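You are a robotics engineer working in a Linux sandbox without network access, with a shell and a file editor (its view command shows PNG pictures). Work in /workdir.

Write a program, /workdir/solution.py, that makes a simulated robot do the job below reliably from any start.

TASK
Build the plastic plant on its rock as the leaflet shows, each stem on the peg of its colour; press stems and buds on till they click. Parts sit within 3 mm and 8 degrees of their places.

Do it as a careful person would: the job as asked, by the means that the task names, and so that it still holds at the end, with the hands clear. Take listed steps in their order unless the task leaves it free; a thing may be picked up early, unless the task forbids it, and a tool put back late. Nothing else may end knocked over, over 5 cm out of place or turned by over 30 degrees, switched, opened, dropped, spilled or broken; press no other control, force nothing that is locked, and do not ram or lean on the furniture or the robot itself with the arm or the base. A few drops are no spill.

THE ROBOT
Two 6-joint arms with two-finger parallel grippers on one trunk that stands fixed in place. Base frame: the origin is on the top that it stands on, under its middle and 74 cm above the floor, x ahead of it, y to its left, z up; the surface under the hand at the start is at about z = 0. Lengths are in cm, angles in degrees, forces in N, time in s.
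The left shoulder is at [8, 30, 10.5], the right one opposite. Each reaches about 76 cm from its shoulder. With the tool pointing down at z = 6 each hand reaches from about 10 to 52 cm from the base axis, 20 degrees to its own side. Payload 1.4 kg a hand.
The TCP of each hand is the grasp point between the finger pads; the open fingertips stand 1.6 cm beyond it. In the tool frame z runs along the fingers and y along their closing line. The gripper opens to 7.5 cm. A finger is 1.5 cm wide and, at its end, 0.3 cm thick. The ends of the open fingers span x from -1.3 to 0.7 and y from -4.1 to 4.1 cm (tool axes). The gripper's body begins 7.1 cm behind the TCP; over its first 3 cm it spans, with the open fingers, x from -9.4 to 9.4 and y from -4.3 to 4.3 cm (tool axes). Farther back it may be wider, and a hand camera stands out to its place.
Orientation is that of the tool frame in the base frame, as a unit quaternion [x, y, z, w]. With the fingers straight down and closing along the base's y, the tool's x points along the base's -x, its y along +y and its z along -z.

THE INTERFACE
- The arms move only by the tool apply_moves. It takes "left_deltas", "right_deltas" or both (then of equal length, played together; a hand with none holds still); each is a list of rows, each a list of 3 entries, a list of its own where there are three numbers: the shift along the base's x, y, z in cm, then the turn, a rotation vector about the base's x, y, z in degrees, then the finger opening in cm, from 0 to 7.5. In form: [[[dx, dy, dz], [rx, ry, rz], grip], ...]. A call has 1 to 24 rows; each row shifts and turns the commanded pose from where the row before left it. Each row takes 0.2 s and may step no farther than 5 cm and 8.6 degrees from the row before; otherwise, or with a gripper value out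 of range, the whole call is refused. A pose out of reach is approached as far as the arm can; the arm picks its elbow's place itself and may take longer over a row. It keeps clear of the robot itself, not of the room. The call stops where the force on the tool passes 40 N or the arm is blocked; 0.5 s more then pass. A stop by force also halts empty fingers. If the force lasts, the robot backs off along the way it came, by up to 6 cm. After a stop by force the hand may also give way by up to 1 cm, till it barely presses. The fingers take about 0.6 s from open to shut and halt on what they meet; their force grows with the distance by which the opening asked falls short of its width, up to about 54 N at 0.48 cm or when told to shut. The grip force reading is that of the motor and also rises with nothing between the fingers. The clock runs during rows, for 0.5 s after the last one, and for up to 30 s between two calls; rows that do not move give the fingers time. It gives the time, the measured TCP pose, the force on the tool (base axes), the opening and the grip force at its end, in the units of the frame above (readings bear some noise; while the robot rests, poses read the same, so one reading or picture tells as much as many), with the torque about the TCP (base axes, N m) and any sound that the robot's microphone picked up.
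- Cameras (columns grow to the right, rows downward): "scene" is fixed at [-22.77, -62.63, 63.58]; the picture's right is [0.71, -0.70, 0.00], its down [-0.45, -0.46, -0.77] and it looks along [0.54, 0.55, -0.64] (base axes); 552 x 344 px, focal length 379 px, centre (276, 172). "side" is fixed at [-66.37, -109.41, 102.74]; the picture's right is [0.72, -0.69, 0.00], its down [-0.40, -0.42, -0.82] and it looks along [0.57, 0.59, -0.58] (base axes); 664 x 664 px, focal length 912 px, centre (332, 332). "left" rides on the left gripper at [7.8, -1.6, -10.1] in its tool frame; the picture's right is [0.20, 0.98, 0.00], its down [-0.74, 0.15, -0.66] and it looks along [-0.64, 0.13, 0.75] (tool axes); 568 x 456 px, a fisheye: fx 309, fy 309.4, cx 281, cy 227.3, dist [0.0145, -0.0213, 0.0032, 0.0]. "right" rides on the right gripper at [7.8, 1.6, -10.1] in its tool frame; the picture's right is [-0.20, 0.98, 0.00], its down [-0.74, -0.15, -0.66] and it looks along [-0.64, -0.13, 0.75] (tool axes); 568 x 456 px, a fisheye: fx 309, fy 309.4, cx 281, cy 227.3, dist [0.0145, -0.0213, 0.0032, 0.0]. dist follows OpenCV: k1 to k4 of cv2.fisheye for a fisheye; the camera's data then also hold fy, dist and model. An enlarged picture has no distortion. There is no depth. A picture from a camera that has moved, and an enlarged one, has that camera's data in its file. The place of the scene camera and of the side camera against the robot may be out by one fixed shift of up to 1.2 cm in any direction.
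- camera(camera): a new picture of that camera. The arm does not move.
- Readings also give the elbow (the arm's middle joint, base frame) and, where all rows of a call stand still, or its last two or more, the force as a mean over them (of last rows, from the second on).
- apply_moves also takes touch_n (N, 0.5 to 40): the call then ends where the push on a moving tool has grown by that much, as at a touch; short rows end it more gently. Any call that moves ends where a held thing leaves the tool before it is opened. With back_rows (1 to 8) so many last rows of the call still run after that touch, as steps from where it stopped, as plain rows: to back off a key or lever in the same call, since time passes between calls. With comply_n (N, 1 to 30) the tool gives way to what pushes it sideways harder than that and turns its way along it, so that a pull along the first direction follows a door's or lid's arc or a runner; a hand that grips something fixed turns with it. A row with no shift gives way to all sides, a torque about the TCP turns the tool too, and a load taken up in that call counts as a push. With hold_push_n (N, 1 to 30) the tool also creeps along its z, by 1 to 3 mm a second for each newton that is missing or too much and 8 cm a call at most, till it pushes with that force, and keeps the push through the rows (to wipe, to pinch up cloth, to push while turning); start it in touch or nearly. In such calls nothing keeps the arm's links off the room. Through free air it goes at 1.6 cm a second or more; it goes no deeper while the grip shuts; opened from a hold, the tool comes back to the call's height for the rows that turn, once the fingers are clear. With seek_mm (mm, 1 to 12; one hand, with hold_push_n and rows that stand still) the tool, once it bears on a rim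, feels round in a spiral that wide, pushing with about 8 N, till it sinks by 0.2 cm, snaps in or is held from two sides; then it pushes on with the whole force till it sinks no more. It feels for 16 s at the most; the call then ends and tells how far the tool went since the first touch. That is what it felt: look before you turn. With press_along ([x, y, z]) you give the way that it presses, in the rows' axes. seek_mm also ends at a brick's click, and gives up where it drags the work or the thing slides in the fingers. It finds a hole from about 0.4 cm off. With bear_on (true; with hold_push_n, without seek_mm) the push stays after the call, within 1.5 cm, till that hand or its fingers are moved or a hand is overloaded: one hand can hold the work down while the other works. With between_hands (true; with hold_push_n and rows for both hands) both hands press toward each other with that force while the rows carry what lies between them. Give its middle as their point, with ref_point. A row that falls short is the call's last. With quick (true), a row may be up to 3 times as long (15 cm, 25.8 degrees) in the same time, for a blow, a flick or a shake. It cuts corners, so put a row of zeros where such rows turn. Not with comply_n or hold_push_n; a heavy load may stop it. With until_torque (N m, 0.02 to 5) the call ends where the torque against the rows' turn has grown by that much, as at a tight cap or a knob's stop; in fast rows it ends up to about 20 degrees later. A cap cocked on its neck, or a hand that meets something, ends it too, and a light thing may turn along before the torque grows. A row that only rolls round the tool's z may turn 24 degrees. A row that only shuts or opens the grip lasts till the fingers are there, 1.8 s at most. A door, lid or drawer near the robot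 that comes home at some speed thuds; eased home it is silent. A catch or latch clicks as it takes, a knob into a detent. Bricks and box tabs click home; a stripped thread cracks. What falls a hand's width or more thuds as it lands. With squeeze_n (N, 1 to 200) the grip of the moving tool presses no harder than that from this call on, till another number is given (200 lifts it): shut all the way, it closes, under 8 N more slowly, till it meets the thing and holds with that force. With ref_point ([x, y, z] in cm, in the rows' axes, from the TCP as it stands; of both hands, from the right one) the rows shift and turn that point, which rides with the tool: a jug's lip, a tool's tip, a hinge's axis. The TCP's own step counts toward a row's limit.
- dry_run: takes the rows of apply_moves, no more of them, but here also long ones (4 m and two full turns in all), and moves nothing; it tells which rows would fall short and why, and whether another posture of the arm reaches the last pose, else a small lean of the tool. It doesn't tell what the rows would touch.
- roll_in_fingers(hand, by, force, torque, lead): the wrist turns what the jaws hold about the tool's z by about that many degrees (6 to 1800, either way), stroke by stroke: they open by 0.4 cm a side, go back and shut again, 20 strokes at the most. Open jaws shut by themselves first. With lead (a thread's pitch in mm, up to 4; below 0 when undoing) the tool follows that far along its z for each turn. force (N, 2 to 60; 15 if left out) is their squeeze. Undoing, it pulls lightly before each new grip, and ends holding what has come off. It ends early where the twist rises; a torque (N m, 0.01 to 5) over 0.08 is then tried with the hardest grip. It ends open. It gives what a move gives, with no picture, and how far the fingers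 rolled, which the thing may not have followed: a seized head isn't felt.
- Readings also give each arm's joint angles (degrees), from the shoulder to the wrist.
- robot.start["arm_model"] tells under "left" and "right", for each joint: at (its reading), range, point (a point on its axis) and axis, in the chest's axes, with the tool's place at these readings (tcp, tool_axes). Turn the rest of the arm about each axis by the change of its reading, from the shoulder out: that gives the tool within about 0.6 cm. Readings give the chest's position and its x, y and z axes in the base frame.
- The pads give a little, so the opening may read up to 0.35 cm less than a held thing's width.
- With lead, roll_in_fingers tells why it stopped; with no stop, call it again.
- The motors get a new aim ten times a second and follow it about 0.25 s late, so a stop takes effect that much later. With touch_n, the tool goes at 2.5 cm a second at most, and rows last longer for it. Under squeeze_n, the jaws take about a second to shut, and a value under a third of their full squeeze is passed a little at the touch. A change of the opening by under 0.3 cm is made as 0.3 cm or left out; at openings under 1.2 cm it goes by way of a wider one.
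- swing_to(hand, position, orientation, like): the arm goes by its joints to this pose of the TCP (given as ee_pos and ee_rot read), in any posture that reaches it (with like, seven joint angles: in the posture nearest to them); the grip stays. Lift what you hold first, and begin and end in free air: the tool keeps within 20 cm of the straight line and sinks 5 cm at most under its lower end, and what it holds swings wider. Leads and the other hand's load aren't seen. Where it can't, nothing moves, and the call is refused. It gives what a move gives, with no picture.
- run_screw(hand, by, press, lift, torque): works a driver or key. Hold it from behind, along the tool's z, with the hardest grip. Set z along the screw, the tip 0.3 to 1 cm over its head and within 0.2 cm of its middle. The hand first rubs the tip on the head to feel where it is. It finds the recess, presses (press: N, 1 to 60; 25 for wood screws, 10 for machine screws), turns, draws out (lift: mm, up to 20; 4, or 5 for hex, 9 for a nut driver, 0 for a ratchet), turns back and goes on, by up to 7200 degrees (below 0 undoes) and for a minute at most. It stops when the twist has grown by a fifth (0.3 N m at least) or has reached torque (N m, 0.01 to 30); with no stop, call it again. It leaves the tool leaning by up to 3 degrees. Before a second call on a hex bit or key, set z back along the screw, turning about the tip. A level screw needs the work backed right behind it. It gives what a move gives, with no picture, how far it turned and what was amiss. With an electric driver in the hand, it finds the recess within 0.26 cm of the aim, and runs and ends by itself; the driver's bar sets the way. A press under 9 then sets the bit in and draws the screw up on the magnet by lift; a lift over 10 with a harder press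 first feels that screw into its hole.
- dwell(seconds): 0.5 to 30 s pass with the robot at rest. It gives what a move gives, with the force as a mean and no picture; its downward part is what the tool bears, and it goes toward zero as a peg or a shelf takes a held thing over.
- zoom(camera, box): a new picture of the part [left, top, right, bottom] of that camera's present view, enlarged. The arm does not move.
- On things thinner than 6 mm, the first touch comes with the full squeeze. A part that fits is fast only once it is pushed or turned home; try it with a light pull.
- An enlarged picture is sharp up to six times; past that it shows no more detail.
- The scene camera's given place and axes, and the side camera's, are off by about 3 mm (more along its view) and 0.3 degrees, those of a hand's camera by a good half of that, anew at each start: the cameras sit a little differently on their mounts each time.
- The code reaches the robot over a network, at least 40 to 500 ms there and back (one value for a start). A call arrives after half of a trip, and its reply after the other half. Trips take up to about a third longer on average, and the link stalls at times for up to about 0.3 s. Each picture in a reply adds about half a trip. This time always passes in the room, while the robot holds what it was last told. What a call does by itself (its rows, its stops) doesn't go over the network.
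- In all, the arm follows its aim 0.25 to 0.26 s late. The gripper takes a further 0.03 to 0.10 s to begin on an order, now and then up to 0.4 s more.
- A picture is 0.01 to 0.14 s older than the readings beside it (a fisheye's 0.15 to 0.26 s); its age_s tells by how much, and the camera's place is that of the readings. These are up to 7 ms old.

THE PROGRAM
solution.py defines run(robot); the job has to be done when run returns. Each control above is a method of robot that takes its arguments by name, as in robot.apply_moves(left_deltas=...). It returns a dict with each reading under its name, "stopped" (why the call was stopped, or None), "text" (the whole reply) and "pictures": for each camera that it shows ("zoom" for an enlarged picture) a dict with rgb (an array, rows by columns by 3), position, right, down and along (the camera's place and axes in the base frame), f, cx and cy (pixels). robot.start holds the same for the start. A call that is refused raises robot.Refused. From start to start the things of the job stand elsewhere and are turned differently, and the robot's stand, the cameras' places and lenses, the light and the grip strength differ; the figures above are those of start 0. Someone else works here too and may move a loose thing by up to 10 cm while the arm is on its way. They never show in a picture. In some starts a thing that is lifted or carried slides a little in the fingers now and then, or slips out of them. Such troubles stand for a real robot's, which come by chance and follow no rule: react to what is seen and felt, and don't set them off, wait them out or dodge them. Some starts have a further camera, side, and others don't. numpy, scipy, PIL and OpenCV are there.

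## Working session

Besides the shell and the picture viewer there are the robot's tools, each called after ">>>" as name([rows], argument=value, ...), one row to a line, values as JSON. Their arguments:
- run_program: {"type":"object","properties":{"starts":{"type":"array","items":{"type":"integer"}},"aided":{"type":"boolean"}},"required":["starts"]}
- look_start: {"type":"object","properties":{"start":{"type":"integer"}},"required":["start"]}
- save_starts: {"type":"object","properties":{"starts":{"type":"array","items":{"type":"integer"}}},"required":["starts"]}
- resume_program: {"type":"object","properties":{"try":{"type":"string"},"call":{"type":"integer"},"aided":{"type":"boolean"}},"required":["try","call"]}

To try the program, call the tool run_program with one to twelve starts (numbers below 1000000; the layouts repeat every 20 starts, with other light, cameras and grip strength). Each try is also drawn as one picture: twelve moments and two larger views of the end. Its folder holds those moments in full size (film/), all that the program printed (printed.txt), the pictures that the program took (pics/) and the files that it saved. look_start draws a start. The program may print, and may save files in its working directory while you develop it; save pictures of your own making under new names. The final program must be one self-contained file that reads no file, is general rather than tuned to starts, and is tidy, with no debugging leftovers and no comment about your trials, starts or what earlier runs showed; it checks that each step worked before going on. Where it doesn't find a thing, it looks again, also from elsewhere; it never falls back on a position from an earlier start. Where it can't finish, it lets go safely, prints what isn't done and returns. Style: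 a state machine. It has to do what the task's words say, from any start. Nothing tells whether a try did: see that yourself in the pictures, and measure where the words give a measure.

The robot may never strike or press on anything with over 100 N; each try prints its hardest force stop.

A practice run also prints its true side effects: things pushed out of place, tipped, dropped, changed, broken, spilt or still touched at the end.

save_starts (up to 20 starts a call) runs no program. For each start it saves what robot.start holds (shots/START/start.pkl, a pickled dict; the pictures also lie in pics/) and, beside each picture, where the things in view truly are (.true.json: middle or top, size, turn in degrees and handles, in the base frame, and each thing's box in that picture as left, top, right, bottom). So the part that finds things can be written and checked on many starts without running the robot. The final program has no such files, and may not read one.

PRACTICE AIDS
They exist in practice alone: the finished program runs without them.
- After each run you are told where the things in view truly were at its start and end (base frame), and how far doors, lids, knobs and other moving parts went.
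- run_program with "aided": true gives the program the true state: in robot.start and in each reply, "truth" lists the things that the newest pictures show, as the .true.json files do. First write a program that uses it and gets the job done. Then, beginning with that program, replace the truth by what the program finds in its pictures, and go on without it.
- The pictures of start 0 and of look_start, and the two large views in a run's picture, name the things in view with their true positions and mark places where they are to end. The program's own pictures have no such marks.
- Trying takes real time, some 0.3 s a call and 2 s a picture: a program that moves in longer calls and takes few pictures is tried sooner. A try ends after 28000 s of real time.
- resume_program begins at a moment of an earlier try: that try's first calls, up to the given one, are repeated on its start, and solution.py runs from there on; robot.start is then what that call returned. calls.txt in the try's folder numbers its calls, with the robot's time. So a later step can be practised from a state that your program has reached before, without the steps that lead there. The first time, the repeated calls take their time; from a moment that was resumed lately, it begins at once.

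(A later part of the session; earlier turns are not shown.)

```bash
cd /workdir; cat src/c_arm.py
```

```text
# --------------------------------------------------------------------------------------------
# The arms

SHOULDER, ELBOW, WRIST_PITCH, WRIST_YAW, WRIST_ROLL = 1, 2, 3, 4, 5
JOINT_LIMITS = np.array([[-148, 173], [-88, 118], [2, 175], [-88, 88], [2, 178], [-118, 118]], float)
DEAD_BAND = np.array([0.45, 0.12, 1.05, 0.95, 0.78, 0.8])  # by this a moving joint trails its aim
LOAD_BAND = np.array([0.0162, 0.0125, 0.0118, 0.0066])     # the shoulder by more, per cm that
                                                           # elbow, wrist, hand and TCP stand out
JOINT_STIFFNESS = np.radians([80, 80, 80, 10, 10, 10])     # N m per degree
SHAKE = np.r_[np.linspace(4, 1.4, 8) * np.resize([1, -1], 8), 0]  # in dead bands
UPPER_ARM, FOREARM, WRIST_LINK = 26.4, np.array([24.5, 0, 6.0]), 7.4
WRIST_TO_TCP = np.array([4.4, 0, 16.63])
FLANGE = turn(1, 90)


class Trouble(Exception):
    """A step did not go as it should."""


class NoWay(Trouble):
    """A pose cannot be reached; nothing has moved."""


class Arm:
    """Kinematics and state of one arm. joints = motor readings + learned zero offsets."""

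    def __init__(self, side, reading):
        self.side = side
        self.sign = 1 if side == "right" else -1
        self.base = np.array(reading["chest position"]) + [6.0, -30.0 * self.sign, 0.0]
        self.offsets = np.zeros(6)
        self.slack = np.full(6, 0.15)  # where a shaken joint comes to rest, from its aim
        self.read(reading)
        self.aim = self.motors.copy()
        self.opening = min(7.5, self.width)
        self.load = None  # the part that it holds, in the tool's frame
        self.picture = reading["pictures"][side]
        self.mount = self.tool.inverse() @ picture_pose(self.picture)
        self.cast = View(self.picture, self.mount).cast_on(fingers(self.width), Pose(np.zeros(3)))

    def read(self, reading):
        tool = Pose(reading[self.side + "_ee_pos"],
                    Rotation.from_quat(reading[self.side + "_ee_rot"]).as_matrix())
        self.motors = self.inverse(tool)[0]
        self.angles = list(reading[self.side + "_joint angles"])
        self.width = reading[self.side + "_gripper_width"]
        self.force = np.array(reading.get(self.side + "_mean force", reading[self.side + "_force"]))

    @property
    def joints(self):
        return self.motors + self.offsets

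    @property
    def tool(self):
        return self.forward(self.joints)

    def chain(self, q):
        """The tool's pose, and a point on each joint's axis with that axis."""
        plane = turn(2, self.sign * q[0])
        shoulder = self.base + plane @ [2.0, 0, 0]
        elbow = shoulder + plane @ turn(1, q[1]) @ [0, 0, UPPER_ARM]
        wrist = elbow + plane @ turn(1, q[1] + q[2] - 90) @ FOREARM
        link = plane @ turn(1, q[1] + q[2] + q[3] - 90)
        hand = wrist + link[:, 0] * WRIST_LINK
        yawed = link @ turn(2, self.sign * (90 - q[4]))
        R = yawed @ turn(0, self.sign * q[5]) @ FLANGE
        axes = [self.sign * UP, *[plane[:, 1]] * 3, -self.sign * link[:, 2], self.sign * yawed[:, 0]]
        return (Pose(hand + R @ WRIST_TO_TCP, R),
                np.array([self.base, shoulder, elbow, wrist, hand, hand]), np.array(axes))

    def forward(self, q):
        return self.chain(q)[0]

    def jacobian(self, q, point=None):
        """Shift of a point that rides with the tool, and the tool's turn, per degree of each joint."""
        tool, places, axes = self.chain(q)
        return np.r_[np.radians(np.cross(axes, (tool.p if point is None else point) - places)).T, axes.T]

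    def inverse(self, tool):
        """Joint angles for a pose of the tool, and the cosine of the elbow's bend."""
        hand = tool.p - tool.R @ WRIST_TO_TCP - self.base
        heading = bearing(hand)
        R = turn(2, -heading) @ tool.R @ FLANGE.T
        pitch = bearing([R[0, 0], -R[2, 0]])
        R = turn(1, -pitch) @ R
        yaw = bearing(R[:, 0])
        roll = bearing((turn(2, -yaw) @ R)[1:, 1])
        out = norm(hand[:2]) - 2.0 - WRIST_LINK * np.cos(np.radians(pitch))
        rise = hand[2] + WRIST_LINK * np.sin(np.radians(pitch))
        fore = norm(FOREARM)
        cosine = (out ** 2 + rise ** 2 - UPPER_ARM ** 2 - fore ** 2) / (2 * UPPER_ARM * fore)
        bend = np.arccos(np.clip(cosine, -1, 1))
        shoulder = bearing([rise, out]) - bearing([UPPER_ARM + fore * np.cos(bend), fore * np.sin(bend)])
        elbow = np.degrees(bend) + bearing(FOREARM[::2])
        return np.array([self.sign * heading, shoulder, elbow, pitch - shoulder - elbow + 90,
                         90 - self.sign * yaw, self.sign * roll]), cosine

    def solve(self, tool, margin=3.0):
        """Joint angles for a pose of the tool; None where it is out of reach."""
        q, cosine = self.inverse(tool)
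        motors = q - self.offsets
        within = (motors > JOINT_LIMITS[:, 0] + margin) & (motors < JOINT_LIMITS[:, 1] - margin)
        return q if abs(cosine) < 0.97 - 0.007 * margin and within.all() else None

    def posture(self, heading, distance, height, pitch):
        """Joint angles with the TCP so far from the arm's base, the heading counted inward."""
        heading *= self.sign
        place = self.base * [1, 1, 0] + turn(2, heading) @ [distance, 0, height]
        q = self.inverse(Pose(place, leaning(heading, pitch)))[0]
        return np.clip(q, *(JOINT_LIMITS + [3, -3]).T + self.offsets)

    def overlooking(self, point):
        """Joint angles at which the camera looks down on a point."""
        way = (point - self.base)[:2]
        return self.posture(self.sign * bearing(way), np.clip(norm(way) - 14, 16, 36), 22, 15)

    def raised(self, q, height, point=None):
        """The joint angles at which the shoulder alone has lifted the tool by about this much."""
        return q + np.eye(6)[SHOULDER] * height / self.jacobian(q, point)[2, SHOULDER]

    def split(self, point, shift):
        """Splits a shift of a point on the tool: turns of wrist pitch, wrist yaw and shoulder,
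        and the shift that each of them makes."""
        columns = self.jacobian(self.joints, point)[:3, [WRIST_PITCH, WRIST_YAW, SHOULDER]]
        turns = np.linalg.solve(columns, shift)
        return turns, (columns * turns).T

    def lens(self):
        return Lens(self.picture, self.tool @ self.mount)

    def dead_band(self, q):
        tool, places, axes = self.chain(q)
        levers = (np.r_[places[2:5], [tool.p]] - places[SHOULDER]) @ np.cross(axes[SHOULDER], UP)
        return DEAD_BAND + np.eye(6)[SHOULDER] * abs(LOAD_BAND @ levers)

    def aims_along(self, waypoints, stride):
        """Motor aims, row by row, that lead through these joint angles in spite of the friction.

        The last aim lies in the middle of the dead bands, where the joints do not creep.
        """
        here, lead, aims = self.motors, np.zeros(6), []
        for q in waypoints:
            goal = q - self.offsets
            way = goal - here
            lead = np.clip(lead + way / 0.15, -1, 1)
            rows = int(max(norm(self.forward(goal).p - self.forward(here).p) / stride,
                           abs(way).sum() / 7.0)) + 1
            aims += [q + lead * self.dead_band(q) for q in np.linspace(here, goal, rows + 1)[1:]]
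            here = goal
        return aims + [aims[-1]] * 3 + [here]

    def in_steps(self, aims):
        """The same aims with others put in wherever a row would be too long."""
        steps, last = [], self.aim
        for aim in aims:
            a, b = self.forward(last), self.forward(aim)
            count = int(max(norm(b.p - a.p) / 4.5, norm(rotation_vector(b.R @ a.R.T)) / 8.0)) + 1
            steps += [last + (aim - last) * k / count for k in range(1, count + 1)]
            last = aim
        return steps

    def rows_for(self, aims):
        """Rows for apply_moves that lead from the present aim through these."""
        poses = [self.forward(aim) for aim in [self.aim] + aims]
        return [[(b.p - a.p).tolist(), rotation_vector(b.R @ a.R.T).tolist(), self.opening]
                for a, b in zip(poses, poses[1:])]


class Rig:
    """The robot: both arms and their cameras."""

    def __init__(self, robot):
        self.robot = robot
        self.arms = [Arm(side, robot.start) for side in ("left", "right")]
        self.clicked = False

    def other(self, arm):
        return self.arms[arm is self.arms[0]]

    def listen(self, reply):
        self.clicked |= "snap" in reply["text"] or "click" in reply["text"]
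        return reply

    def take_in(self, arm, reply, aim):
        """Notes the readings after a move to this aim."""
        self.listen(reply)
        for each in self.arms:
            each.read(reply)
        arm.aim = arm.motors.copy() if reply["stopped"] else aim
        if reply["stopped"]:
            raise Trouble("the arm was stopped: " + str(reply["stopped"]))

    def send(self, arm, aims, rest=0, **options):
        """Plays rows of motor aims, then rests for some rows."""
        aims = arm.in_steps(aims)
        aims += [aims[-1]] * rest
        for first in range(0, len(aims), 24):
            chunk = aims[first:first + 24]
            reply = self.robot.apply_moves(**options, **{arm.side + "_deltas": arm.rows_for(chunk)})
            self.take_in(arm, reply, chunk[-1])
            if "out of reach" in reply["text"]:
                self.settle(arm)
                raise Trouble("the %s arm fell short of its aim" % arm.side)

    def settle(self, arm):
        """Commands the very pose that the arm has, since rows that fall short shift all later ones."""
        pose = arm.forward(arm.motors)
        self.take_in(arm, self.robot.swing_to(
            hand=arm.side, position=pose.p.tolist(), like=arm.angles,
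            orientation=Rotation.from_matrix(pose.R).as_quat().tolist()), arm.motors.copy())

    def permits(self, arm, path):
        """Whether the robot lets the arm pass these three sets of joint angles so near its own body."""
        stops = [arm.aim] + [q - arm.offsets for q in path]
        aims = [aim for a, b in zip(stops, stops[1:]) for aim in np.linspace(a, b, 9)[1:]]
        return "body" not in self.robot.dry_run(**{arm.side + "_deltas": arm.rows_for(aims)})["text"]

    def move(self, arm, path):
        """Moves through these joint angles."""
        self.send(arm, arm.aims_along(path, 3.0))

    def glide(self, arm, goal, stride=1.0):
        """Moves the tool along a straight line."""
        start = arm.tool
        spin = rotation_vector(goal.R @ start.R.T)
        count = int(max(norm(goal.p - start.p) / stride, norm(spin) / 4)) + 1
        path = [arm.solve(start.turned(rotation(spin * t)).shifted((goal.p - start.p) * t), 0.0)
                for t in np.arange(1, count + 1) / count]
        if any(q is None for q in path):
            raise NoWay("the pose is out of reach")
        self.move(arm, path)

    def steer(self, arm, point, goal, tolerance):
        """Turns the wrist till the shoulder alone would bring a point of the tool to the goal.

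        A shake that dies away keeps the joints from sticking.
        """
        for _ in range(6):
            here = arm.tool @ point
            turns, shifts = arm.split(here, goal - here)
            moving = np.zeros(6, bool)
            moving[[WRIST_PITCH, WRIST_YAW]] = norm(shifts[:2], axis=1) > tolerance
            if not moving.any():
                return
            aim = arm.aim.copy()
            aim[moving] = (arm.motors - arm.slack)[moving] + turns[:2][moving[[WRIST_PITCH, WRIST_YAW]]]
            self.send(arm, [aim + moving * DEAD_BAND * share for share in SHAKE])
            arm.slack += 0.4 * moving * (np.clip(arm.motors - aim, -1, 1) - arm.slack)

    def nod(self, arm, height, point):
        """Raises a point of the tool by the shoulder alone; the other joints keep their aims."""
        aims = arm.aims_along([arm.raised(arm.joints, height, arm.tool @ point)], 0.4)
        self.send(arm, [np.where(np.arange(6) == SHOULDER, aim, arm.aim) for aim in aims])

    def lower(self, arm, point, goal, short):
        """Brings a point of the tool down toward the goal by the shoulder alone, to end so far over it."""
        here = arm.tool @ point
        drop = arm.split(here, goal - here)[1][2, 2] + short
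        if drop < -0.08:
            self.nod(arm, drop, point)

    def descend(self, arm, goal, point, height, tolerance, short=0.0):
        """Comes down on a pose from this height, so that friction throws the tool off the least."""
        q = arm.solve(goal, 0.0)
        if q is None:
            raise NoWay("the pose is out of reach")
        self.glide(arm, arm.forward(arm.raised(q, height)))
        self.steer(arm, point, goal @ point, tolerance)
        self.lower(arm, point, goal @ point, short)

    def straddle(self, arm, goal, short=0.0):
        """Lowers the open fingers round a part, without sweeping sideways into it."""
        drift = arm.jacobian(arm.solve(goal, -20.0))[:3, SHOULDER]
        if abs(drift @ goal.R[:, 1]) < 0.3 * abs(drift[2]):
            self.descend(arm, goal, np.zeros(3), 2.2, 0.15, short)
        else:
            self.glide(arm, goal.shifted(UP * 2.2))
            self.glide(arm, goal.shifted(UP * short), 0.4)

    def press(self, arm, start, point, force, wiggle, twist):
        """Pushes a point of the tool down with this force, keeping the tool as at start.

        wiggle: how far the wrist circles meanwhile, to free a part that is wedged.
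        twist: whether that may turn the part to and fro.
        """
        goal = start.shifted(UP * min(0.0, arm.tool.p[2] - start.p[2]))
        q, ahead = arm.solve(goal, 0.0), arm.solve(goal.shifted(-UP), 0.0)
        if q is None or ahead is None:
            raise NoWay("the pose is out of reach")
        torques = -np.degrees(arm.jacobian(q, goal @ point)[2]) * force / 100
        lead = np.clip((ahead - q) / 0.5, -1, 1) * arm.dead_band(q) * 0.7
        aim = q - arm.offsets + lead + torques / JOINT_STIFFNESS
        spins = arm.jacobian(q)[5]
        roll = 1.0 if twist else -spins[WRIST_YAW] / spins[WRIST_ROLL]
        circle = [aim + wiggle * np.r_[0, 0, 0, np.cos(a), np.sin(a), roll * np.sin(a)]
                  for a in np.arange(8) * np.pi / 4] if wiggle else []
        self.send(arm, [aim, *circle, aim], rest=2)

    def relax(self, arm):
        """Takes off whatever force the arm exerts."""
        self.send(arm, [(arm.aim + arm.motors) / 2, arm.motors], rest=1)
        self.send(arm, [arm.motors])

    def grip(self, arm, opening, squeeze=200):
        arm.opening = float(opening)
        self.send(arm, [arm.aim], rest=3, squeeze_n=squeeze)

    def look(self, arm, point=None, radius=None):
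        """A picture from the hand's camera; enlarged to this radius round a point, if given."""
        if point is None:
            picture = self.listen(self.robot.camera(camera=arm.side))["pictures"][arm.side]
        else:
            lens = arm.lens()
            half = np.clip(radius * lens.scale(point), 38, lens.size.min() / 2 - 1)
            middle = np.clip(lens.project(point), half, lens.size - half)
            box = [int(v) for v in np.r_[middle - half, middle + half]]
            picture = self.listen(self.robot.zoom(camera=arm.side, box=box))["pictures"]["zoom"]
        return View(picture, arm.tool @ arm.mount, arm.cast)
```

```bash
cd /workdir; cat src/d_plan.py | head -400
```

```text
# --------------------------------------------------------------------------------------------
# What stands where, and ways between it

FIXED_POSTS = [(0, 0, 6, 70), (6, 30, 4.5, 13), (6, -30, 4.5, 13)]  # trunk and arm bases
CLUTTER_HEIGHT = 8.0   # of whatever stands beside the work
LEAFLET_SLOPE = 0.45
PARKED = (0, 20, 22, 30)
TRAVEL_GAP, WORK_GAP = 2.0, 0.7
ARM_GAP = 2.0          # kept between the arms, beyond those
FINGER_GAP = 0.7       # kept between the hands where both hold one part
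HOVER = 1.5
# From the most careful to the boldest: how far beside the work a low hand may go, the room kept
# for a part that sits askew in the fingers, how far the hand may reach in among leaves and rock.
LEEWAYS = [(6.5, 0.5, 0), (6.5, 0, 0), (20, 0.5, 0), (20, 0, 0), (20, 0, 1.2)]


@dataclass(eq=False)
class Part:
    kind: Kind
    pose: Pose

    @property
    def middle(self):
        return self.pose.along(self.kind.height / 2)

    @property
    def standing(self):
        return self.pose.tilt < (90 if self.kind.form == "ring" else 45)

    @property
    def upturned(self):
        return self.kind.form == "ring" and not self.standing

    @property
    def awkward(self):
        """A fallen ring or stem is taken where it is widest, and has to go to the other hand."""
        return not self.standing and self.kind.form != "bud"

    @property
    def grip_width(self):
        return 2 * self.kind.radius if self.awkward else self.kind.grip_width

    @property
    def opening(self):
        return max(2.6, self.grip_width + 1.3)

    def spin_to(self, pose):
        """The least turn about the upright that sets its leaves as in this pose; 0 for round parts."""
        period = self.kind.period
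        return wrap(bearing(pose.R[:, 0]) - bearing(self.pose.R[:, 0]), period) if period else 0.0

    def posts(self, brush):
        """Upright cylinders (x, y, radius, top) that enclose the part, but for its leaves' ends."""
        lean, radius = norm(self.pose.axis[:2]), self.kind.radius
        ends = np.linspace(self.kind.height, 0, int(self.kind.height * lean) + 2)
        posts = [(x, y, radius, z + radius * lean) for x, y, z in map(self.pose.along, ends)]
        if brush and self.kind.form == "ring":
            return [(x, y, r, z) for post in posts for x, y, _, top in [post]
                    for r, z in ((1.0, top), (radius - brush / 2, top - brush))]
        return posts


class Scene:
    """What is known of the table."""

    def __init__(self):
        self.loose = []
        self.vacant = []    # flat places that rings were taken from
        self.rock = None    # at the middle peg's foot, x toward the white peg
        self.built = {stem: [] for stem in PLANT}
        self.threaded = None  # a part that is on its stem or peg, but not yet known to be home
        self.bounds = None  # of the work: its back, right and left
        self.verge, _, self.brush = LEEWAYS[0]

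    def enclose(self):
        """Widens the bounds of the work to hold the rock and all loose parts."""
        places = np.array([self.rock @ [x, 0, 0] for x in (-9, 9)] + [part.middle for part in self.loose])
        back, right, left = self.bounds or (0, np.inf, -np.inf)
        self.bounds = (max(back, places[:, 0].max() + 3.5), min(right, places[:, 1].min()),
                       max(left, places[:, 1].max()))

    def free_places(self):
        """Flat places to put a part down: where rings lay, and in front of the rock."""
        return self.vacant + [np.array([self.rock.p[0] - 15, y, 0.0]) for y in (-9, 0, 9)]

    def seat(self, stem, level):
        """Where the part belongs that has so many parts under it."""
        return self.rock @ Pose([PEG_PLACES[stem], 0, HUB_HEIGHT * level], turn(2, STAGGER * (level - 1)))

    def spike(self, stem):
        """The tip that the next part goes on, and the shape that shows under it."""
        level = len(self.built[stem])
        length = STEM_LENGTH[stem] - HUB_HEIGHT * level if level else PEG_HEIGHT
        shape = Shape(rod_piece(0, length)) if level else PEG
        return self.seat(stem, level).shifted(UP * length), shape.placed(Pose(-UP * length))

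    def fitted(self, stems=PLANT):
        return [Part(kind, self.seat(stem, level))
                for stem in stems for level, kind in enumerate(self.built[stem])]

    def posts(self, but=None):
        """Upright cylinders round everything but one loose part or one stem of the plant."""
        parts = self.loose + [self.threaded] * (self.threaded is not None and but not in PLANT)
        parts = [part for part in parts if part is not but]
        parts += self.fitted([stem for stem in PLANT if stem != but])
        posts = FIXED_POSTS + [post for part in parts for post in part.posts(self.brush)]
        if self.rock:
            posts += [(*(self.rock @ [x, 0, 0])[:2], 4.5 - self.brush, ROCK_TOP - self.brush / 2)
                      for x in (-7, -3.5, 0, 3.5, 7)]
        return np.array(posts, float)

    def gaps(self, points, posts):
        """How far each point is from the posts, the leaflet and whatever is beside the work."""
        x, y, z = points.T
        across = np.hypot(x[:, None] - posts[:, 0], y[:, None] - posts[:, 1]) - posts[:, 2]
        gaps = np.maximum(across, z[:, None] - posts[:, 3]).min(1)
        if self.bounds is None:
            return np.minimum(gaps, np.maximum(z - max(STEM_LENGTH.values()) - 1, 24 - x))
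        back, right, left = self.bounds
        beside = np.maximum(np.minimum(y - right, left - y) + self.verge, z - CLUTTER_HEIGHT)
        return np.minimum.reduce([gaps, beside, back + LEAFLET_SLOPE * z - x, z + 0.3])


def block(low, high, step):
    """Points on the faces of a box."""
    grid = np.stack(np.meshgrid(*[np.linspace(a, b, int((b - a) / step) + 2)
                                  for a, b in zip(low, high)]), -1).reshape(-1, 3)
    return grid[((grid == low) | (grid == high)).any(1)]


def backward(tool):
    """The level direction in which the fingers come off an upright rod."""
    return unit(np.cross(UP, tool.R[:, 1]))


def fingers(width):
    """The fingers in the tool's frame."""
    tip = [(0.72, 1.62, 0.32), (-0.58, 1.62, 0.32), (-4.5, -2.8, 1.3), (0.72, -2.8, 1.3)]
    root = tip[2:] + [(-9.4, -5.3, 2.5), (-9.4, -6.0, 2.5), (0.72, -6.0, 2.5)]
    return Shape(*[np.array([[x, side * (width / 2 + thickness * face), z]
                             for x, z, thickness in outline for face in (0, 1)])
                   for side in (1, -1) for outline in (tip, root)])


FINGERTIPS = np.array([[0.72, 0, 1.62], [-0.58, 0, 1.62]])


def palm(width):
    half = max(4.6, width / 2 + 3.2)
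    return np.array([-9.9, -half, -10]), np.array([1.5, half, -6])


@lru_cache
def hand_spheres(sign, width):
    """Spheres (x, y, z, radius) in the tool's frame that stand for the hand."""
    edges = [np.linspace(piece[i], piece[i - 2], 6) for piece in fingers(width).pieces
             for i in range(len(piece))]
    camera = block([6.3, 1.6 * sign - 2, -13], [9.6, 1.6 * sign + 2, -8.3], 2.0)
    groups = ((np.concatenate(edges), 0.0), (block(*palm(width), 2.0), 0.6), (camera, 0.6),
              (np.linspace([6, 0, -12], [0, 0, -14], 4), 1.5),
              (np.linspace([-4.4, 0, -12], [-4.4, 0, -20], 3), 4.0))
    return np.concatenate([np.c_[points, np.full(len(points), radius)] for points, radius in groups])


def holding(part, R, height, depth):
    """The tool's pose that has the part's axis, at this height, so far beyond the TCP."""
    return Pose(part.pose.along(height) - R @ [0.05, 0, depth], R)


@dataclass
class Plan:
    arm: Arm
    part: Part
    tool: Pose            # the grasp
    cost: float = 0.0
    spot: Pose = None     # where the part is first put down, if it cannot go straight to its stem
    passed: bool = False  # whether it first goes to the other hand

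    @property
    def load(self):
        return Part(self.part.kind, self.tool.inverse() @ self.part.pose)

    @property
    def ready(self):
        """The tool's pose drawn back beyond the part's top."""
        pose = self.part.pose
        return self.tool.shifted(pose.axis * (5 + pose.axis @ (pose.along(self.part.kind.height) - self.tool.p)))

    def follow(self, pose):
        """Moves the grasp along to where the part is now seen."""
        before, self.part.pose = self.part.pose, pose
        matrix = swing(before.axis, pose.axis)
        if self.part.upturned:
            spin = wrap(bearing(pose.R.T @ matrix @ before.R[:, 0]), self.part.kind.period)
            matrix = rotation(-spin * pose.axis) @ matrix
        self.tool = self.tool.turned(matrix, before.p).shifted(pose.p - before.p)


class Planner:
    """Checks postures against the scene and finds routes. A load is a Part in the tool's frame."""

    def __init__(self, rig, scene):
        self.rig, self.scene = rig, scene
        self.spare = 0.0  # room that a plan keeps for a part that sits askew in the fingers
        self.failed = []  # grasps that came to nothing

    @staticmethod
    def body(arm, q, width, load=None):
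        """Centres and radii of spheres for the hand, its load and the links; and the hand's count."""
        tool, places, _ = arm.chain(q)
        hand = hand_spheres(arm.sign, round(width))
        points, radii = hand[:, :3], hand[:, 3]
        if load:
            corners = load.kind.shape.corners
            corners = load.pose @ np.r_[corners[::len(corners) // 40], np.linspace(0 * UP, load.kind.height * UP, 8)]
            points, radii = np.r_[points, corners], np.r_[radii, np.zeros(len(corners))]
        links = np.concatenate([np.linspace(places[i + 1], places[i], 6, endpoint=False) for i in (1, 2, 3)])
        return np.r_[tool @ points, np.delete(links, [4, 5], 0)], np.r_[radii, np.full(16, 4.0)], len(hand)

    def gauge(self, arm, width, load=None, but=None, other=None):
        """A function that tells how much room the arm has at given joint angles.

        other: the other arm's (joint angles, finger opening, load), if not as it is now.
        """
        second = self.rig.other(arm)
        centres, sizes, _ = self.body(second, *(other or (second.joints, second.width, second.load)))
        tree, posts = cKDTree(centres), self.scene.posts(but)

        def room(q):
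            points, radii, count = self.body(arm, q, width, load)
            distance, nearest = tree.query(points, distance_upper_bound=14)
            apart = distance - np.r_[sizes, 0][nearest] - ARM_GAP
            upper_arm = np.linspace(*arm.chain(q)[1][1:3], 10)
            own = norm(points[:count, None] - upper_arm, axis=-1).min() - 4.5
            return min((np.minimum(self.scene.gaps(points, posts), apart) - radii).min(), own)
        return room

    def route(self, arm, goal, narrow=0.0):
        """Joint angles to pass on a clear way to the goal, or None.

        So far from its ends (narrow) the way may stay as tight as it is there.
        """
        room = self.gauge(arm, max(arm.opening, arm.width if arm.load else 0), arm.load)
        nodes = [arm.joints, goal]
        ends = [(arm.forward(q).p, min(room(q), TRAVEL_GAP) - 0.4) for q in nodes]
        for q in nodes[:2]:
            nodes += [arm.raised(q, height) for height in (4, 9, 16)]
            nodes += [arm.posture(q[0], *place) for place in (PARKED[1:], (30, 30, 50))]
            nodes += [arm.solve(arm.forward(q).shifted(backward(arm.forward(q)) * 7 + UP * 3))]
        nodes = [q for i, q in enumerate(nodes) 
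                 if i < 2 or (q is not None and (q > JOINT_LIMITS[:, 0] + 3).all())]
        places = [arm.forward(q).p for q in nodes]

        def length(i, j):
            return norm(places[i] - places[j]) + 0.15 * abs(nodes[i] - nodes[j]).sum() + 2

        def clear(i, j):
            for q in np.linspace(nodes[i], nodes[j], int(length(i, j) / 1.5) + 2):
                p = arm.forward(q).p
                if room(q) < min(TRAVEL_GAP, *(gap + 0.15 * max(0, norm(p - end) - narrow)
                                               for end, gap in ends)):
                    return False
            return True

        queue, reached = [(0.0, 0.0, [0])], set()
        while queue:
            _, cost, path = heapq.heappop(queue)
            if path[-1] in reached or (len(path) > 1 and not clear(*path[-2:])):
                continue
            if path[-1] == 1:
                return [nodes[i] for i in path[1:]]
            reached.add(path[-1])
            for i in set(range(len(nodes))) - reached:
                further = cost + length(path[-1], i)
                heapq.heappush(queue, (further + (i != 1) * length(i, 1), further, path + [i]))
        return None

    def go(self, arm, goal):
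        path = None if goal is None else self.route(arm, goal) or self.route(arm, goal, 14.0)
        if path is None:
            raise NoWay("there is no clear way for the %s arm" % arm.side)
        self.rig.move(arm, path)
        self.rig.settle(arm)
        if abs(arm.joints - goal).max() > 1.5:
            self.rig.move(arm, [goal])

    def park(self, arm):
        goal = arm.posture(*PARKED)
        if abs(goal - arm.joints).max() > 5:
            self.go(arm, goal)

    def parked(self, arm):
        return arm.posture(*PARKED), 7.5

    def fits(self, arm, tool, width, load=None, but=None, spare=0.0):
        """Joint angles for a pose that is in reach and clear while the other arm is parked."""
        q, other = arm.solve(tool, 3 + 12 * spare), self.parked(self.rig.other(arm))
        if q is not None and self.gauge(arm, width, load, but, other)(q) > WORK_GAP + spare:
            return q
        return None

    def stand_off(self, arm, tool, width):
        """Joint angles from which a straight way leads to a grasp, clear of the part."""
        room = self.gauge(arm, width, other=self.parked(self.rig.other(arm)))
        for distance, height in ((0, 3.5), (0, 5), (3, 3.5), (6, 2.5), (8, 2.5), (3, 9)):
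            q = arm.solve(tool.shifted(backward(tool) * distance + UP * height))
            if q is not None and room(q) > 1.0:
                return q
        return None

    def placings(self, arm, load, stem, liking=0.0):
        """(turn from the arm's own plane, tool pose) that put the load's mouth on the stem's tip."""
        tip, period = self.scene.spike(stem)[0], load.kind.period or 12.0
        tool = tip @ load.pose.inverse()
        askew = wrap(bearing(tool.R[:, 1]) - 90 - bearing(tip.p - arm.base))
        turns = sorted(wrap(askew, period) + period * np.arange(-3, 4), key=lambda a: abs(a - liking))
        return [(angle, tool.turned(turn(2, angle - askew), tip.p)) for angle in turns]

    def placing(self, arm, load, stem, askew=45.0, spare=0.0, variant=0):
        """Joint angles to hover over the stem's tip with and those for the watching arm, or None.

        Each variant favours other lines of sight.
        """
        width = load.kind.grip_width
        for angle, tool in self.placings(arm, load, stem, (0, 0, 20, -20)[variant % 4]):
            q = self.fits(arm, tool.shifted(UP * HOVER), width, load, stem, spare) if abs(angle) < askew else None
            lens = Lens(arm.picture, tool.shifted(UP * HOVER) @ arm.mount)
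            if (q is not None and arm.solve(tool.shifted(UP * (HOVER + 1.5)), 1 + 12 * spare) is not None
                    and lens.shows(lens.project(tool @ load.pose.p - UP), 20 * spare)
                    and self.fits(arm, tool.shifted(-UP * 1.2), width + 1.5, but=stem, spare=min(spare, 0)) is not None):
                watch = self.watch(self.rig.other(arm), stem, q, load, spare, variant)
                if watch is not None:
                    return q, watch
        return None

    def watch(self, eye, stem, carrier_q, load, spare, variant):
        """Joint angles from which the free hand's camera sees the stem's tip across the other's view."""
        carrier, tip = self.rig.other(eye), self.scene.spike(stem)[0].p
        rooms = [self.gauge(eye, 7.5, other=(carrier.raised(carrier_q, height), load.kind.opening, load))
                 for height in (0, 5, 10)]
        posts = self.scene.posts(stem)
        facing = bearing(carrier.forward(carrier_q).R[:, 1]) - 90
        slopes = (30, 26, 34, 22) if load.kind.period else (15, 20, 10, 26)  # leaves glare when seen flat
        liking = (0, 30, -30)[variant % 3]
        options = [((rank + variant) % 4 + abs(distance - 24) / 3 + abs(aside - liking) / 15, slope, distance, aside)
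                   for (rank, slope), distance, aside in product(enumerate(slopes), (24, 27, 30, 33), range(-45, 46, 15))]
        for _, slope, distance, aside in sorted(options):
            yaw = bearing(tip - eye.base) + aside
            camera = tip - turn(2, yaw) @ turn(1, slope) @ [distance, 0, 0]
            R = leaning(yaw, 74 - slope)
            q = eye.solve(Pose(camera - R @ eye.mount.p, R))
            if (q is None or camera[2] < 9.5 or abs(abs(wrap(yaw - facing)) - 90) > 38 - 10 * spare
                    or any(room(q) < TRAVEL_GAP + spare for room in rooms)):
                continue
            sight = np.linspace(camera, tip, 25)[:-2]
            if (self.scene.gaps(sight, posts).min() > 0.8
                    and self.beside(sight, carrier, carrier_q, load.kind.opening) > 0.7 + spare / 2):
                return q
        return None

    def beside(self, sight, arm, q, width, load=None):
        """How far an arm stays from the points of a line of sight."""
        centres, radii, _ = self.body(arm, q, width, load)
        return (norm(sight[:, None] - centres, axis=-1) - radii).min()

    def hinders(self, arm, watch, stem):
        """Whether the arm, where it is, keeps the other one from its post or from seeing the tip."""
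        eye = self.rig.other(arm)
        sight = np.linspace(eye.forward(watch) @ eye.mount.p, self.scene.spike(stem)[0].p, 25)
        return (self.gauge(eye, 7.5)(watch) < TRAVEL_GAP + 1 or self.route(eye, watch) is None
                or self.beside(sight, arm, arm.joints, arm.width, arm.load) < 3.0)

    @staticmethod
    def ways(part, radial):
        """Ways to take a part from the bearing radial: (cost, the tool's orientation,
        the point on the part's axis that the fingers meet, how far beyond the TCP it is)."""
        kind, pose = part.kind, part.pose
        onto = swing(UP, pose.axis)
        if part.standing:
            return [(abs(pitch - 22) / 5 + abs(aside) / 40, onto @ leaning(radial + aside, pitch),
                     kind.grip_height, kind.grip_depth)
                    for pitch in (22, 30, 38, 12, 0, -15, -25, -32) + (50, 58) * bool(kind.period and pose.p[2] > 3)
                    for aside in range(-108, 109, 6)]
        if part.upturned:
            onto = swing(-UP, pose.axis)
            headings = bearing(onto.T @ pose.R[:, 0]) + 90 + np.arange(kind.period / 2, 360, kind.period)
            return [(abs(pitch - 12) / 10 + abs(wrap(heading - radial)) / 40,
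                     onto @ leaning(heading, pitch), LEAF_TIPS, 1.1)
                    for pitch in (10, 20, 30, 38, 44, 0, -15, -28) for heading in {*headings % 360, *(headings + 180) % 360}]
        height, best = (kind.grip_height, 42) if kind.form == "bud" else (HUB_HEIGHT / 2, 88)
        return [(abs(abs(pitch) - best) / 20 + 2 * (pitch < 0),
                 onto @ leaning(bearing(pose.axis) + 180 * (pitch < 0), pitch), height, 1.2)
                for pitch in (42, 50, 58, 68, 78, 88, 100, 115, 130, -65, -85, -100, -115)]

    def grasps(self, part):
        """Plans to take a part, the handiest first."""
        floor = max(0.0, (part.pose @ part.kind.shape.corners)[:, 2].min())
        plans = []
        for arm in self.rig.arms:
```

```bash
cd /workdir; cat src/d_plan.py | tail -n +401; cat src/e_find.py
```

```text
            way = (part.pose.p - arm.base)[:2]
            for cost, R, height, depth in self.ways(part, bearing(way)):
                tool = holding(part, R, height, depth)
                tool = tool.shifted(UP * max(0, floor + 0.45 - (tool @ FINGERTIPS)[:, 2].min()))
                if arm.solve(tool) is not None:
                    failures = sum(norm(tool.p - old.p) < 2 and np.trace(R.T @ old.R) > 2.9 for old in self.failed)
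                    plans.append(Plan(arm, part, tool, cost + abs(norm(way) - 32) / 10 + 5 * failures))
        return sorted(plans, key=lambda plan: plan.cost)

    def can_take(self, arm, part, tool):
        return (self.fits(arm, tool, part.opening, but=part) is not None
                and arm.solve(tool.shifted(UP * 3)) is not None
                and self.stand_off(arm, tool, part.opening) is not None)

    def permitted(self, plan):
        """Whether the robot itself allows a grasp, and a little more."""
        arm = plan.arm
        q = arm.solve(plan.tool)
        return self.rig.permits(arm, [arm.posture(q[0], *PARKED[1:]), self.stand_off(arm, plan.tool, plan.part.opening),
                                      arm.raised(q, -0.5) + np.eye(6)[WRIST_PITCH]])

    def takes(self, part):
        """Those of the grasps that are clear."""
        return (plan for plan in self.grasps(part)
                if self.can_take(plan.arm, part, plan.tool) and self.permitted(plan))

    def direct(self, parts, stem):
        """The best plan that takes one of these parts straight to the stem, or None."""
        def cost(plan):
            askew = abs(self.placings(plan.arm, plan.load, stem)[0][0]) if plan.part.kind.period else 0
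            return plan.cost + askew / 15 + norm((self.scene.spike(stem)[0].p - plan.arm.base)[:2]) / 10

        for plan in sorted((plan for part in parts if not part.awkward for plan in self.grasps(part)), key=cost):
            if (self.can_take(plan.arm, plan.part, plan.tool)
                    and self.placing(plan.arm, plan.load, stem, 25.0, self.spare) and self.permitted(plan)):
                return plan
        return None

    def set_downs(self, arm, part, load):
        """Poses in which the arm can put a part down, standing or lying as before, the nearest first."""
        kind, posts = part.kind, self.scene.posts(part)
        axis = UP if part.standing else -UP if part.upturned else unit(part.pose.axis * [1, 1, 0])
        level = part.pose.turned(swing(part.pose.axis, axis), part.middle)
        foot = np.r_[part.middle[:2], (level @ kind.shape.corners)[:, 2].min()]
        places = sorted(self.scene.free_places(), key=lambda place: norm(place - foot)) + [foot]
        for place, angle in product(places, (0, 30, -30, 60, -60, 90, -90, 120, -120, 150, -150)):
            pose = level.turned(turn(2, angle), part.middle).shifted(place - foot)
            spine = np.linspace(pose.p, pose.along(kind.height), 8)
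            room = self.scene.gaps(np.c_[spine[:, :2], np.full(8, 1.4)], posts).min()
            if room > min(kind.radius + 0.7, 1.5) and self.can_take(arm, part, pose @ load.pose.inverse()):
                yield pose

    def by_table(self, parts, stem):
        """A plan that first puts one of these parts where it can be taken properly, or None."""
        for part in (part for part in parts if not part.awkward):
            for plan in islice(self.takes(part), 3):
                for plan.spot in self.set_downs(plan.arm, part, plan.load):
                    if self.direct([Part(part.kind, plan.spot)], stem):
                        return plan
        return None

    def by_hands(self, parts, stem):
        """A plan that passes one of these parts to the other hand; or None."""
        for part in (part for part in parts if part.awkward):
            for plan in islice(self.takes(part), 8):
                if self.offer(plan.arm, plan.load, part.grip_width) is not None:
                    plan.passed = True
                    return plan
        return None

    def offer(self, giver, load, width):
        """Joint angles at which a hand holds its load out, top first, so that the other can take it; or None."""
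        place, toward = np.array([36.0, -5.0 * giver.sign, 28.0]), np.array([-0.3, giver.sign, 1.0])
        tools = [Pose(place, leaning(bearing(place - giver.base) + aside, pitch) @ turn(2, roll))
                 for aside in (0, 30, -30) for pitch in range(30, 121, 15) for roll in range(-90, 91, 30)]
        best, most = None, 2
        for tool in sorted(tools, key=lambda tool: angle_between((tool @ load.pose).axis, toward))[:25]:
            q = self.fits(giver, tool, width, load, spare=0.5)
            count = 0 if q is None else len(self.receptions(giver, q, width, Part(load.kind, tool @ load.pose)))
            if count > most:
                best, most = q, count
        return best

    def receptions(self, giver, q, width, part):
        """Plans for the other hand to take a part out of the giver's fingers, the handiest first."""
        taker, kind, onto = self.rig.other(giver), part.kind, swing(UP, part.pose.axis)
        room = self.gauge(taker, kind.opening, other=(q, width))
        height = kind.grip_height if kind.period else max(kind.grip_height, 5.6)
        plans = []
        for pitch, heading in product((22, 30), range(0, 360, 12)):
            plan = Plan(taker, part, holding(part, onto @ leaning(heading, pitch), height, kind.grip_depth))
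            grasp, ready = taker.solve(plan.tool, 10.0), taker.solve(plan.ready, 6.0)
            if grasp is not None and ready is not None and room(grasp) > FINGER_GAP - ARM_GAP and room(ready) > 0:
                plan.cost = pitch + abs(grasp[WRIST_ROLL]) / 5 - 10 * min(room(grasp), 0)
                plans.append(plan)
        return sorted(plans, key=lambda plan: plan.cost)

    def plan(self, parts, stem):
        for self.scene.verge, self.spare, self.scene.brush in LEEWAYS:
            plan = self.direct(parts, stem) or self.by_table(parts, stem) or self.by_hands(parts, stem)
            if plan:
                return plan
        raise NoWay("no hand can take the part")

    def regrip(self, part, spin):
        """A plan to take hold of a part that sits on its stem and to turn it by so much; or None."""
        self.scene.verge, self.spare, self.scene.brush = LEEWAYS[0]
        return next((plan for plan in self.takes(part)
                     if self.can_take(plan.arm, part, plan.tool.turned(turn(2, spin), part.pose.p))), None)

    def slide(self, arm, stem, most):
        """How far, up to most, the hand can take a ring down its stem."""
        room = self.gauge(arm, arm.load.kind.opening, but=stem)
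        depth = 0.0
        for trial in np.linspace(0, max(0, most), 6)[1:]:
            q = arm.solve(arm.tool.shifted(-UP * trial))
            if q is None or room(q) < 1.2:
                break
            depth = trial
        return depth


# --------------------------------------------------------------------------------------------
# Finding things

CELL = 0.25
SIGHT = 40.0  # how far from the camera's foot point parts are looked for
GROUND = np.stack(np.meshgrid(np.arange(5, 58, CELL), np.arange(-64, 64, CELL), [0.0]), -1)[:, :, 0]
LOOKOUTS = [(45, 24, 22, 20), (0, 24, 22, 20), (-20, 16, 13, -6), (-45, 24, 22, 20), (45, 16, 13, -6),
            (85, 24, 22, 20), (20, 30, 28, 35), (60, 28, 20, 45), (-75, 16, 13, -6)]


def overhead(view, colour, height):
    """Map of the table: how much the picture shows this colour at this height over each cell."""
    return sample(view.tint(colour) * (view.covered == 0), view.project(GROUND + UP * height))


def cell_of(place):
    return np.round((place - GROUND[0, 0])[:2] / CELL).astype(int)[::-1]


def peaks(score, least, count, apart):
    """The cells where a map is highest, at least so far apart."""
    score, found = score.astype(np.float32), []
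    while len(found) < count and score.max() > least:
        column, row = cv2.minMaxLoc(score)[3]
        found.append(GROUND[row, column])
        cv2.circle(score, (column, row), int(apart / CELL), 0, -1)
    return found


def patches(view, colour, radius, height):
    """Map of lone patches of about this radius."""
    tint = overhead(view, colour, height)
    _, labels, stats, _ = cv2.connectedComponentsWithStats(np.uint8(tint > 0.2))
    tint *= (stats[:, cv2.CC_STAT_AREA] * CELL ** 2 < 6 * radius ** 2 + 12)[labels]
    return blur(tint, 0.5 * radius / CELL) - blur(tint, 1.5 * radius / CELL)


def bars(view, colour, axis):
    """Map of the sockets of stems that point along this axis: thin bars with a thick end."""
    def bar(points, half):
        across = unit(np.cross(points - view.pose.p, axis)) * half
        middle = sample(view.log, view.project(points))
        left, right = (middle - sample(view.log, view.project(points + s * across)) for s in (1, -1))
        if colour == "white":
            left, right = np.maximum(left, 0), np.maximum(right, 0)
        return ramp(np.sqrt(np.maximum(0, (left * right).sum(-1))), 0.04, 0.22)

    score, sockets = cv2.erode(overhead(view, colour, 1.1), np.ones((3, 3))), GROUND + 1.1 * UP
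    for measure in (lambda points: bar(points, 1.2),
                    lambda points: np.mean([bar(points + axis * d, 0.55) for d in np.linspace(1.9, 6.2, 7)], 0)):
        seen = score > 0.25
        if seen.any():
            score[seen] *= measure(sockets[seen])
    return score


def hints(view, kind, fallen):
    """What a wide picture suggests of parts of this kind, near the camera and in plain view:
    a list of likely poses for each. fallen: whether to look for lying stems too."""
    if kind.form == "stem":
        axes = [UP] + [turn(2, yaw)[:, 0] for yaw in range(0, 360, 6) if fallen]
        maps = np.array([bars(view, kind.colour, axis) for axis in axes])
        found = [(place, axes[maps[(slice(None), *cell_of(place))].argmax()])
                 for place in peaks(maps.max(0), 0.3, 3, 2.5)]
        guesses = [[Pose(place + 1.1 * UP - 0.7 * axis, swing(UP, axis))] for place, axis in found]
    else:
        guesses = [resting(kind, place) for place in
                   peaks(patches(view, kind.colour, kind.radius, 1.3), 0.1, 6, 1.6 * kind.radius + 0.5)]
    bulk = lathe((0.8 * kind.radius, 0.1), (0.8 * kind.radius, min(kind.height, 4.6)), sides=8)
    return [poses for poses in guesses if norm((poses[0].p - view.pose.p)[:2]) < SIGHT
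            and view.bares(poses[0] @ bulk) > 0.8]


def rock_hints(view):
    """Poses of the rock that a wide picture suggests: a brown disc between a white and a black."""
    light = sample(view.log.mean(-1), view.project(GROUND + UP * ROCK_TOP))
    contrast = blur(light, 0.6 / CELL) - blur(light, 2.0 / CELL)
    maps = {stem: cv2.dilate(blur(overhead(view, stem, ROCK_TOP), 0.5 / CELL) * ramp(contrast, 0, full),
                             np.ones((5, 5))) for stem, full in (("white", 0.15), ("black", -0.3))}
    found = []
    for middle in peaks(patches(view, "brown", 1.35, ROCK_TOP), 0.12, 4, 3):
        rocks = [Pose(middle + UP * ROCK_TOP, turn(2, yaw)) for yaw in range(0, 360, 3)]
        scores = 1.0
        for stem, tint in maps.items():
            places = np.array([rock @ [PEG_PLACES[stem], 0, 0] for rock in rocks])
            scores = scores * sample(tint, (places - GROUND[0, 0])[:, :2] / CELL)
        found.append((scores.max(), rocks[scores.argmax()]))
    return [rock for score, rock in sorted(found, key=lambda entry: -entry[0]) if score > 0.12]


def resting(kind, place):
    """The ways in which a part may rest on the table with its middle over a place."""
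    upright = Pose(place + UP * TRAY_FLOOR)
    if kind.form == "ring":
        upturned = Pose(upright.along(kind.height), turn(0, 180))
        return spun(upright, kind.period, 6.0) + spun(upturned, kind.period, 6.0)
    if kind.form == "stem":
        return [upright]
    lying = Pose(place + [-1.6, 0, TRAY_FLOOR + 0.63], turn(1, 81))
    return [upright] + [lying.turned(turn(2, yaw), place) for yaw in range(0, 360, 15)]


def settled(pose):
    """The pose set upright or upside down, if it nearly is."""
    return pose if 9 < pose.tilt < 171 else pose.turned(swing(pose.axis, UP * np.sign(pose.axis[2])))


@dataclass(eq=False)
class Sighting:
    """A thing as a hand's camera saw it; its place follows the arm's calibration."""
    kind: Kind
    arm: Arm
    motors: np.ndarray
    local: Pose  # in the tool's frame

    @property
    def distance(self):
        return norm(self.local.p - self.arm.mount.p)

    def grounded(self):
        """The pose slid along the line of sight onto its floor, and by how much that raised it."""
        tool = self.arm.forward(self.motors + self.arm.offsets)
        pose = tool @ self.local
        floor = ROCK_TOP if self.kind.form == "disc" else TRAY_FLOOR
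        rise = floor - (pose @ self.kind.shape.corners)[:, 2].min()
        sight = pose.p - tool @ self.arm.mount.p
        return pose.shifted(sight * rise / sight[2]), rise

    @property
    def pose(self):
        return self.grounded()[0]


def calibrate(arms, sightings):
    """Fits the joints' zero offsets so that rings lie flat and all sightings of a thing agree."""
    places = {s: s.pose.p for s in sightings}
    pairs = [(a, b) for a, b in combinations(sightings, 2) if a.kind is b.kind
             and (a.kind.form == "disc" or norm(places[a] - places[b]) < 3)]
    flat = [s for s in sightings if s.kind.period and s.pose.tilt < 12]
    drifts = [arm.jacobian(arm.posture(0, 30, 6, 10))[:3] for arm in arms]

    def misfit(offsets):
        for arm, own in zip(arms, offsets.reshape(2, 6)):
            arm.offsets = own.copy()
        seen = {s: s.grounded() for s in sightings}
        errors = [[0.0], *(np.r_[np.degrees(seen[s][0].axis[:2]) / 1.0, seen[s][1] / 0.7] for s in flat),
                  *((seen[a][0].p - seen[b][0].p)[:2] / 0.5 for a, b in pairs)]
        errors = np.concatenate(errors)
        return np.r_[errors / (1 + errors ** 2 / 4) ** 0.25, offsets / 2.5,
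                     np.concatenate([drift @ arm.offsets for drift, arm in zip(drifts, arms)]) / 0.35]

    misfit(least_squares(misfit, np.concatenate([arm.offsets for arm in arms]), ftol=1e-3).x)


class Finder:
    """Looks for the parts and the rock with the hands' cameras."""

    def __init__(self, rig, scene, planner):
        self.rig, self.scene, self.planner = rig, scene, planner
        self.sightings = []
        self.calibrated = False

    def look(self, arm, point=None, radius=None):
        """A picture with the hand's own fingers and body marked as hiding what is behind them."""
        view = self.rig.look(arm, point, radius)
        view.cover(fingers(arm.width), arm.tool)
        view.cover(Shape(block(*palm(arm.width), 3.0)), arm.tool)
        return view

    def inspect(self, arm, kind, guesses, reach):
        """The best fit of a loose part near the guesses, from an enlarged picture."""
        aslant = kind.form == "stem" and guesses[0].tilt > 5
        height = kind.height / 2 if aslant else min(kind.height / 2, 2.5)
        view = self.look(arm, guesses[0].along(height), max(kind.radius, height) + reach)
        if kind.form == "stem":
            guesses = tipped(guesses[0], 12, 2) if aslant else rocked(view, guesses[0], 9)
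        found = match(view, kind.shape, kind.colour, guesses, reach, (1.0, 5.0 if kind.period else 2.0))
        if kind.period and 0.35 < found.quality < 0.8:
            guesses = [pose for lean in tipped(found.pose, 28, 14) for pose in spun(lean, 16, 8.0)]
            again = match(view, kind.shape, kind.colour, guesses, 1.0, (1.0, 6.0))
            found = max(found, again, key=lambda m: m.quality)
        return found

    def inspect_load(self, arm):
        """Measures how the part sits in the fingers."""
        kind, guess = arm.load.kind, arm.tool @ arm.load.pose
        view = self.look(arm, guess.along(min(kind.height / 2, 1.5)), max(kind.radius, 2.2) + 1.2)
        found = match(view, kind.shape, kind.colour, spun(guess, 8) if kind.period else rocked(view, guess, 18),
                      1.0, (0.4, 2.0))
        if found.quality < 0.72:
            swung = [guess.turned(rotation(arm.tool.R[:, 1] * angle), arm.tool.along(0.8))
                     for angle in range(-30, 31, 10)]
            guesses = [pose for start in swung
                       for pose in (spun(start, kind.period, 8.0) if kind.period else rocked(view, start, 12, 4.0))]
            again = match(view, kind.shape, kind.colour, guesses, 2.0, (0.7, 5.0), tries=5)
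            found = again if again.quality > found.quality + 0.12 else found
        note("load %.2f" % found.quality, found.pose.p - guess.p, "turn %.0f" % norm(rotation_vector(found.pose.R @ guess.R.T)), arm.width)
        if found.quality < 0.55:
            raise Trouble("the part is not seen in the fingers")
        arm.load.pose = arm.tool.inverse() @ found.pose
        if kind.period and found.quality > 0.8 and arm.width < kind.grip_width:
            # A hub lies midway between the fingers, so any offset is that of the camera's mount.
            offset = np.array([0, arm.load.pose.along(kind.grip_height)[1] / 2, 0])
            arm.mount, arm.load.pose = arm.mount.shifted(-offset), arm.load.pose.shifted(-offset)

    def inspect_threaded(self, arm, part, span):
        """The pose of a part on its stem, spun by no more than about half the span; or None."""
        kind = part.kind
        view = self.look(arm, part.pose.along(1.0), max(kind.radius, 2.0) + 1.5)
        guesses = spun(part.pose, span) if kind.period else rocked(view, part.pose, 6)
        found = match(view, kind.shape, kind.colour, guesses, 1.5, tries=5)
        note("check %.2f" % found.quality, found.pose.p - part.pose.p, "spin %.0f" % part.spin_to(found.pose))
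        return settled(found.pose) if found.quality > 0.44 and abs(part.spin_to(found.pose)) < span / 2 + 4 else None

    def overlook(self, part, first):
        """The pose of a part on its stem as the first arm, or else the other, sees it; or None."""
        twin = any(below.kind is part.kind and norm(below.pose.p - part.pose.p) < 2 for below in self.scene.fitted())
        for arm in (first, self.rig.other(first)):
            try:
                self.planner.park(self.rig.other(arm))
                self.planner.go(arm, arm.overlooking(part.pose.p))
            except NoWay:
                continue
            pose = self.inspect_threaded(arm, part, STAGGER + 3 if twin else part.kind.period)
            if pose:
                return pose
        return None

    @staticmethod
    def sighting(arm, kind, pose):
        return Sighting(kind, arm, arm.motors.copy(), arm.tool.inverse() @ pose)

    def inspect_rock(self, arm, guess):
        """Notes the rock's three discs, if they are there."""
        view = self.look(arm, guess.p, 10.0)
        fits = {stem: match(view, DISCS[stem].shape, stem, [guess @ Pose([x, 0, 0])], 2.0, (1.0, 2.0))
                for stem, x in PEG_PLACES.items()}
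        discs = [self.sighting(arm, DISCS[stem], fit.pose) for stem, fit in fits.items()]
        rock = self.rock_from(discs)
        sound = all(fits[stem].quality > 0.45 and norm(rock @ [PEG_PLACES[stem], 0, 0] - disc.pose.p) < 1.0
                    for stem, disc in zip(fits, discs))
        self.sightings += discs * sound
        return sound

    @staticmethod
    def rock_from(sightings):
        places = {stem: [s.pose.p for s in sightings if s.kind is disc] for stem, disc in DISCS.items()}
        if not places["white"]:
            return None
        places = {stem: np.mean(seen, 0) for stem, seen in places.items()}
        return Pose(np.mean(list(places.values()), 0), turn(2, bearing(places["white"] - places["black"])))

    def parts(self):
        """The loose parts, each as it was seen from nearest by."""
        parts = []
        for seen in sorted(self.sightings, key=lambda s: s.distance):
            part = Part(seen.kind, settled(seen.pose))
            if seen.kind.form != "disc" and all(
                    other.kind is not part.kind or norm(other.middle - part.middle) > 3 for other in parts):
                parts.append(part)
        return parts

    def missing(self, wanted):
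        return Counter(wanted) - Counter(part.kind for part in self.parts())

    def untried(self, arm, form, least):
        """Whether calibration still lacks sightings of this form by this arm."""
        return not self.calibrated and sum(s.arm is arm and s.kind.form == form for s in self.sightings) < least

    def scan(self, arm, wanted):
        """Notes what the arm sees of the rock and of the wanted kinds from where it is."""
        view = self.look(arm)
        if not self.scene.fitted():
            any(self.inspect_rock(arm, guess) for guess in rock_hints(view)[:2])
        rock = self.rock_from(self.sightings) or self.scene.rock
        for x in PEG_PLACES.values() if rock else ():
            view.cover(Shape(lathe((2.2, 0), (2.2, 1))), rock @ Pose([x, 0, 0]))
        for part in self.scene.fitted():
            view.cover(Shape(part.kind.shape.corners), part.pose)
        for kind in sorted(set(wanted), key=lambda kind: (kind.form == "bud", kind.form, kind.colour)):
            for guesses in hints(view, kind, self.calibrated and kind in self.missing(wanted)):
                known = any(norm((part.middle - guesses[0].p)[:2]) < (3.0 if part.kind is kind else 1.5)
                            for part in self.parts())
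                if (kind in self.missing(wanted) and not known) or (kind.period and self.untried(arm, "ring", 4)):
                    self.keep(arm, kind, self.inspect(arm, kind, guesses, 1.8))

    def keep(self, arm, kind, found):
        """Keeps a good fit of something that rests on the table and is not on the plant."""
        seen = self.sighting(arm, kind, found.pose)
        fitted = any(norm((part.pose.p - found.pose.p)[:2]) < 2 for part in self.scene.fitted())
        if found.quality > (0.68 if kind.period else 0.8) and abs(seen.grounded()[1]) < 5 and not fitted:
            self.sightings.append(seen)

    def lookouts(self):
        """The arms and postures to look from: round the table, and once at the rock."""
        for lookout in LOOKOUTS:
            for arm in self.rig.arms:
                yield arm, arm.posture(*lookout)
            for arm in self.rig.arms:
                rock = self.rock_from(self.sightings)
                if rock and self.untried(arm, "disc", 6):
                    yield arm, arm.overlooking(rock.p)

    def survey(self, wanted):
        """Looks round till the rock and all wanted parts are found, or all lookouts are used."""
        self.sightings = []
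        for arm, posture in self.lookouts():
            try:
                self.planner.park(self.rig.other(arm))
                self.planner.go(arm, posture)
            except NoWay:
                continue
            self.scan(arm, wanted)
            if not self.calibrated:
                calibrate(self.rig.arms, self.sightings)
            self.scene.rock = self.rock_from(self.sightings) or self.scene.rock
            if self.scene.rock and not self.missing(wanted) and not any(
                    self.untried(arm, "disc", 3) or self.untried(arm, "ring", 2) for arm in self.rig.arms):
                break
        self.calibrated = self.scene.rock is not None
        self.scene.loose = self.parts()
```

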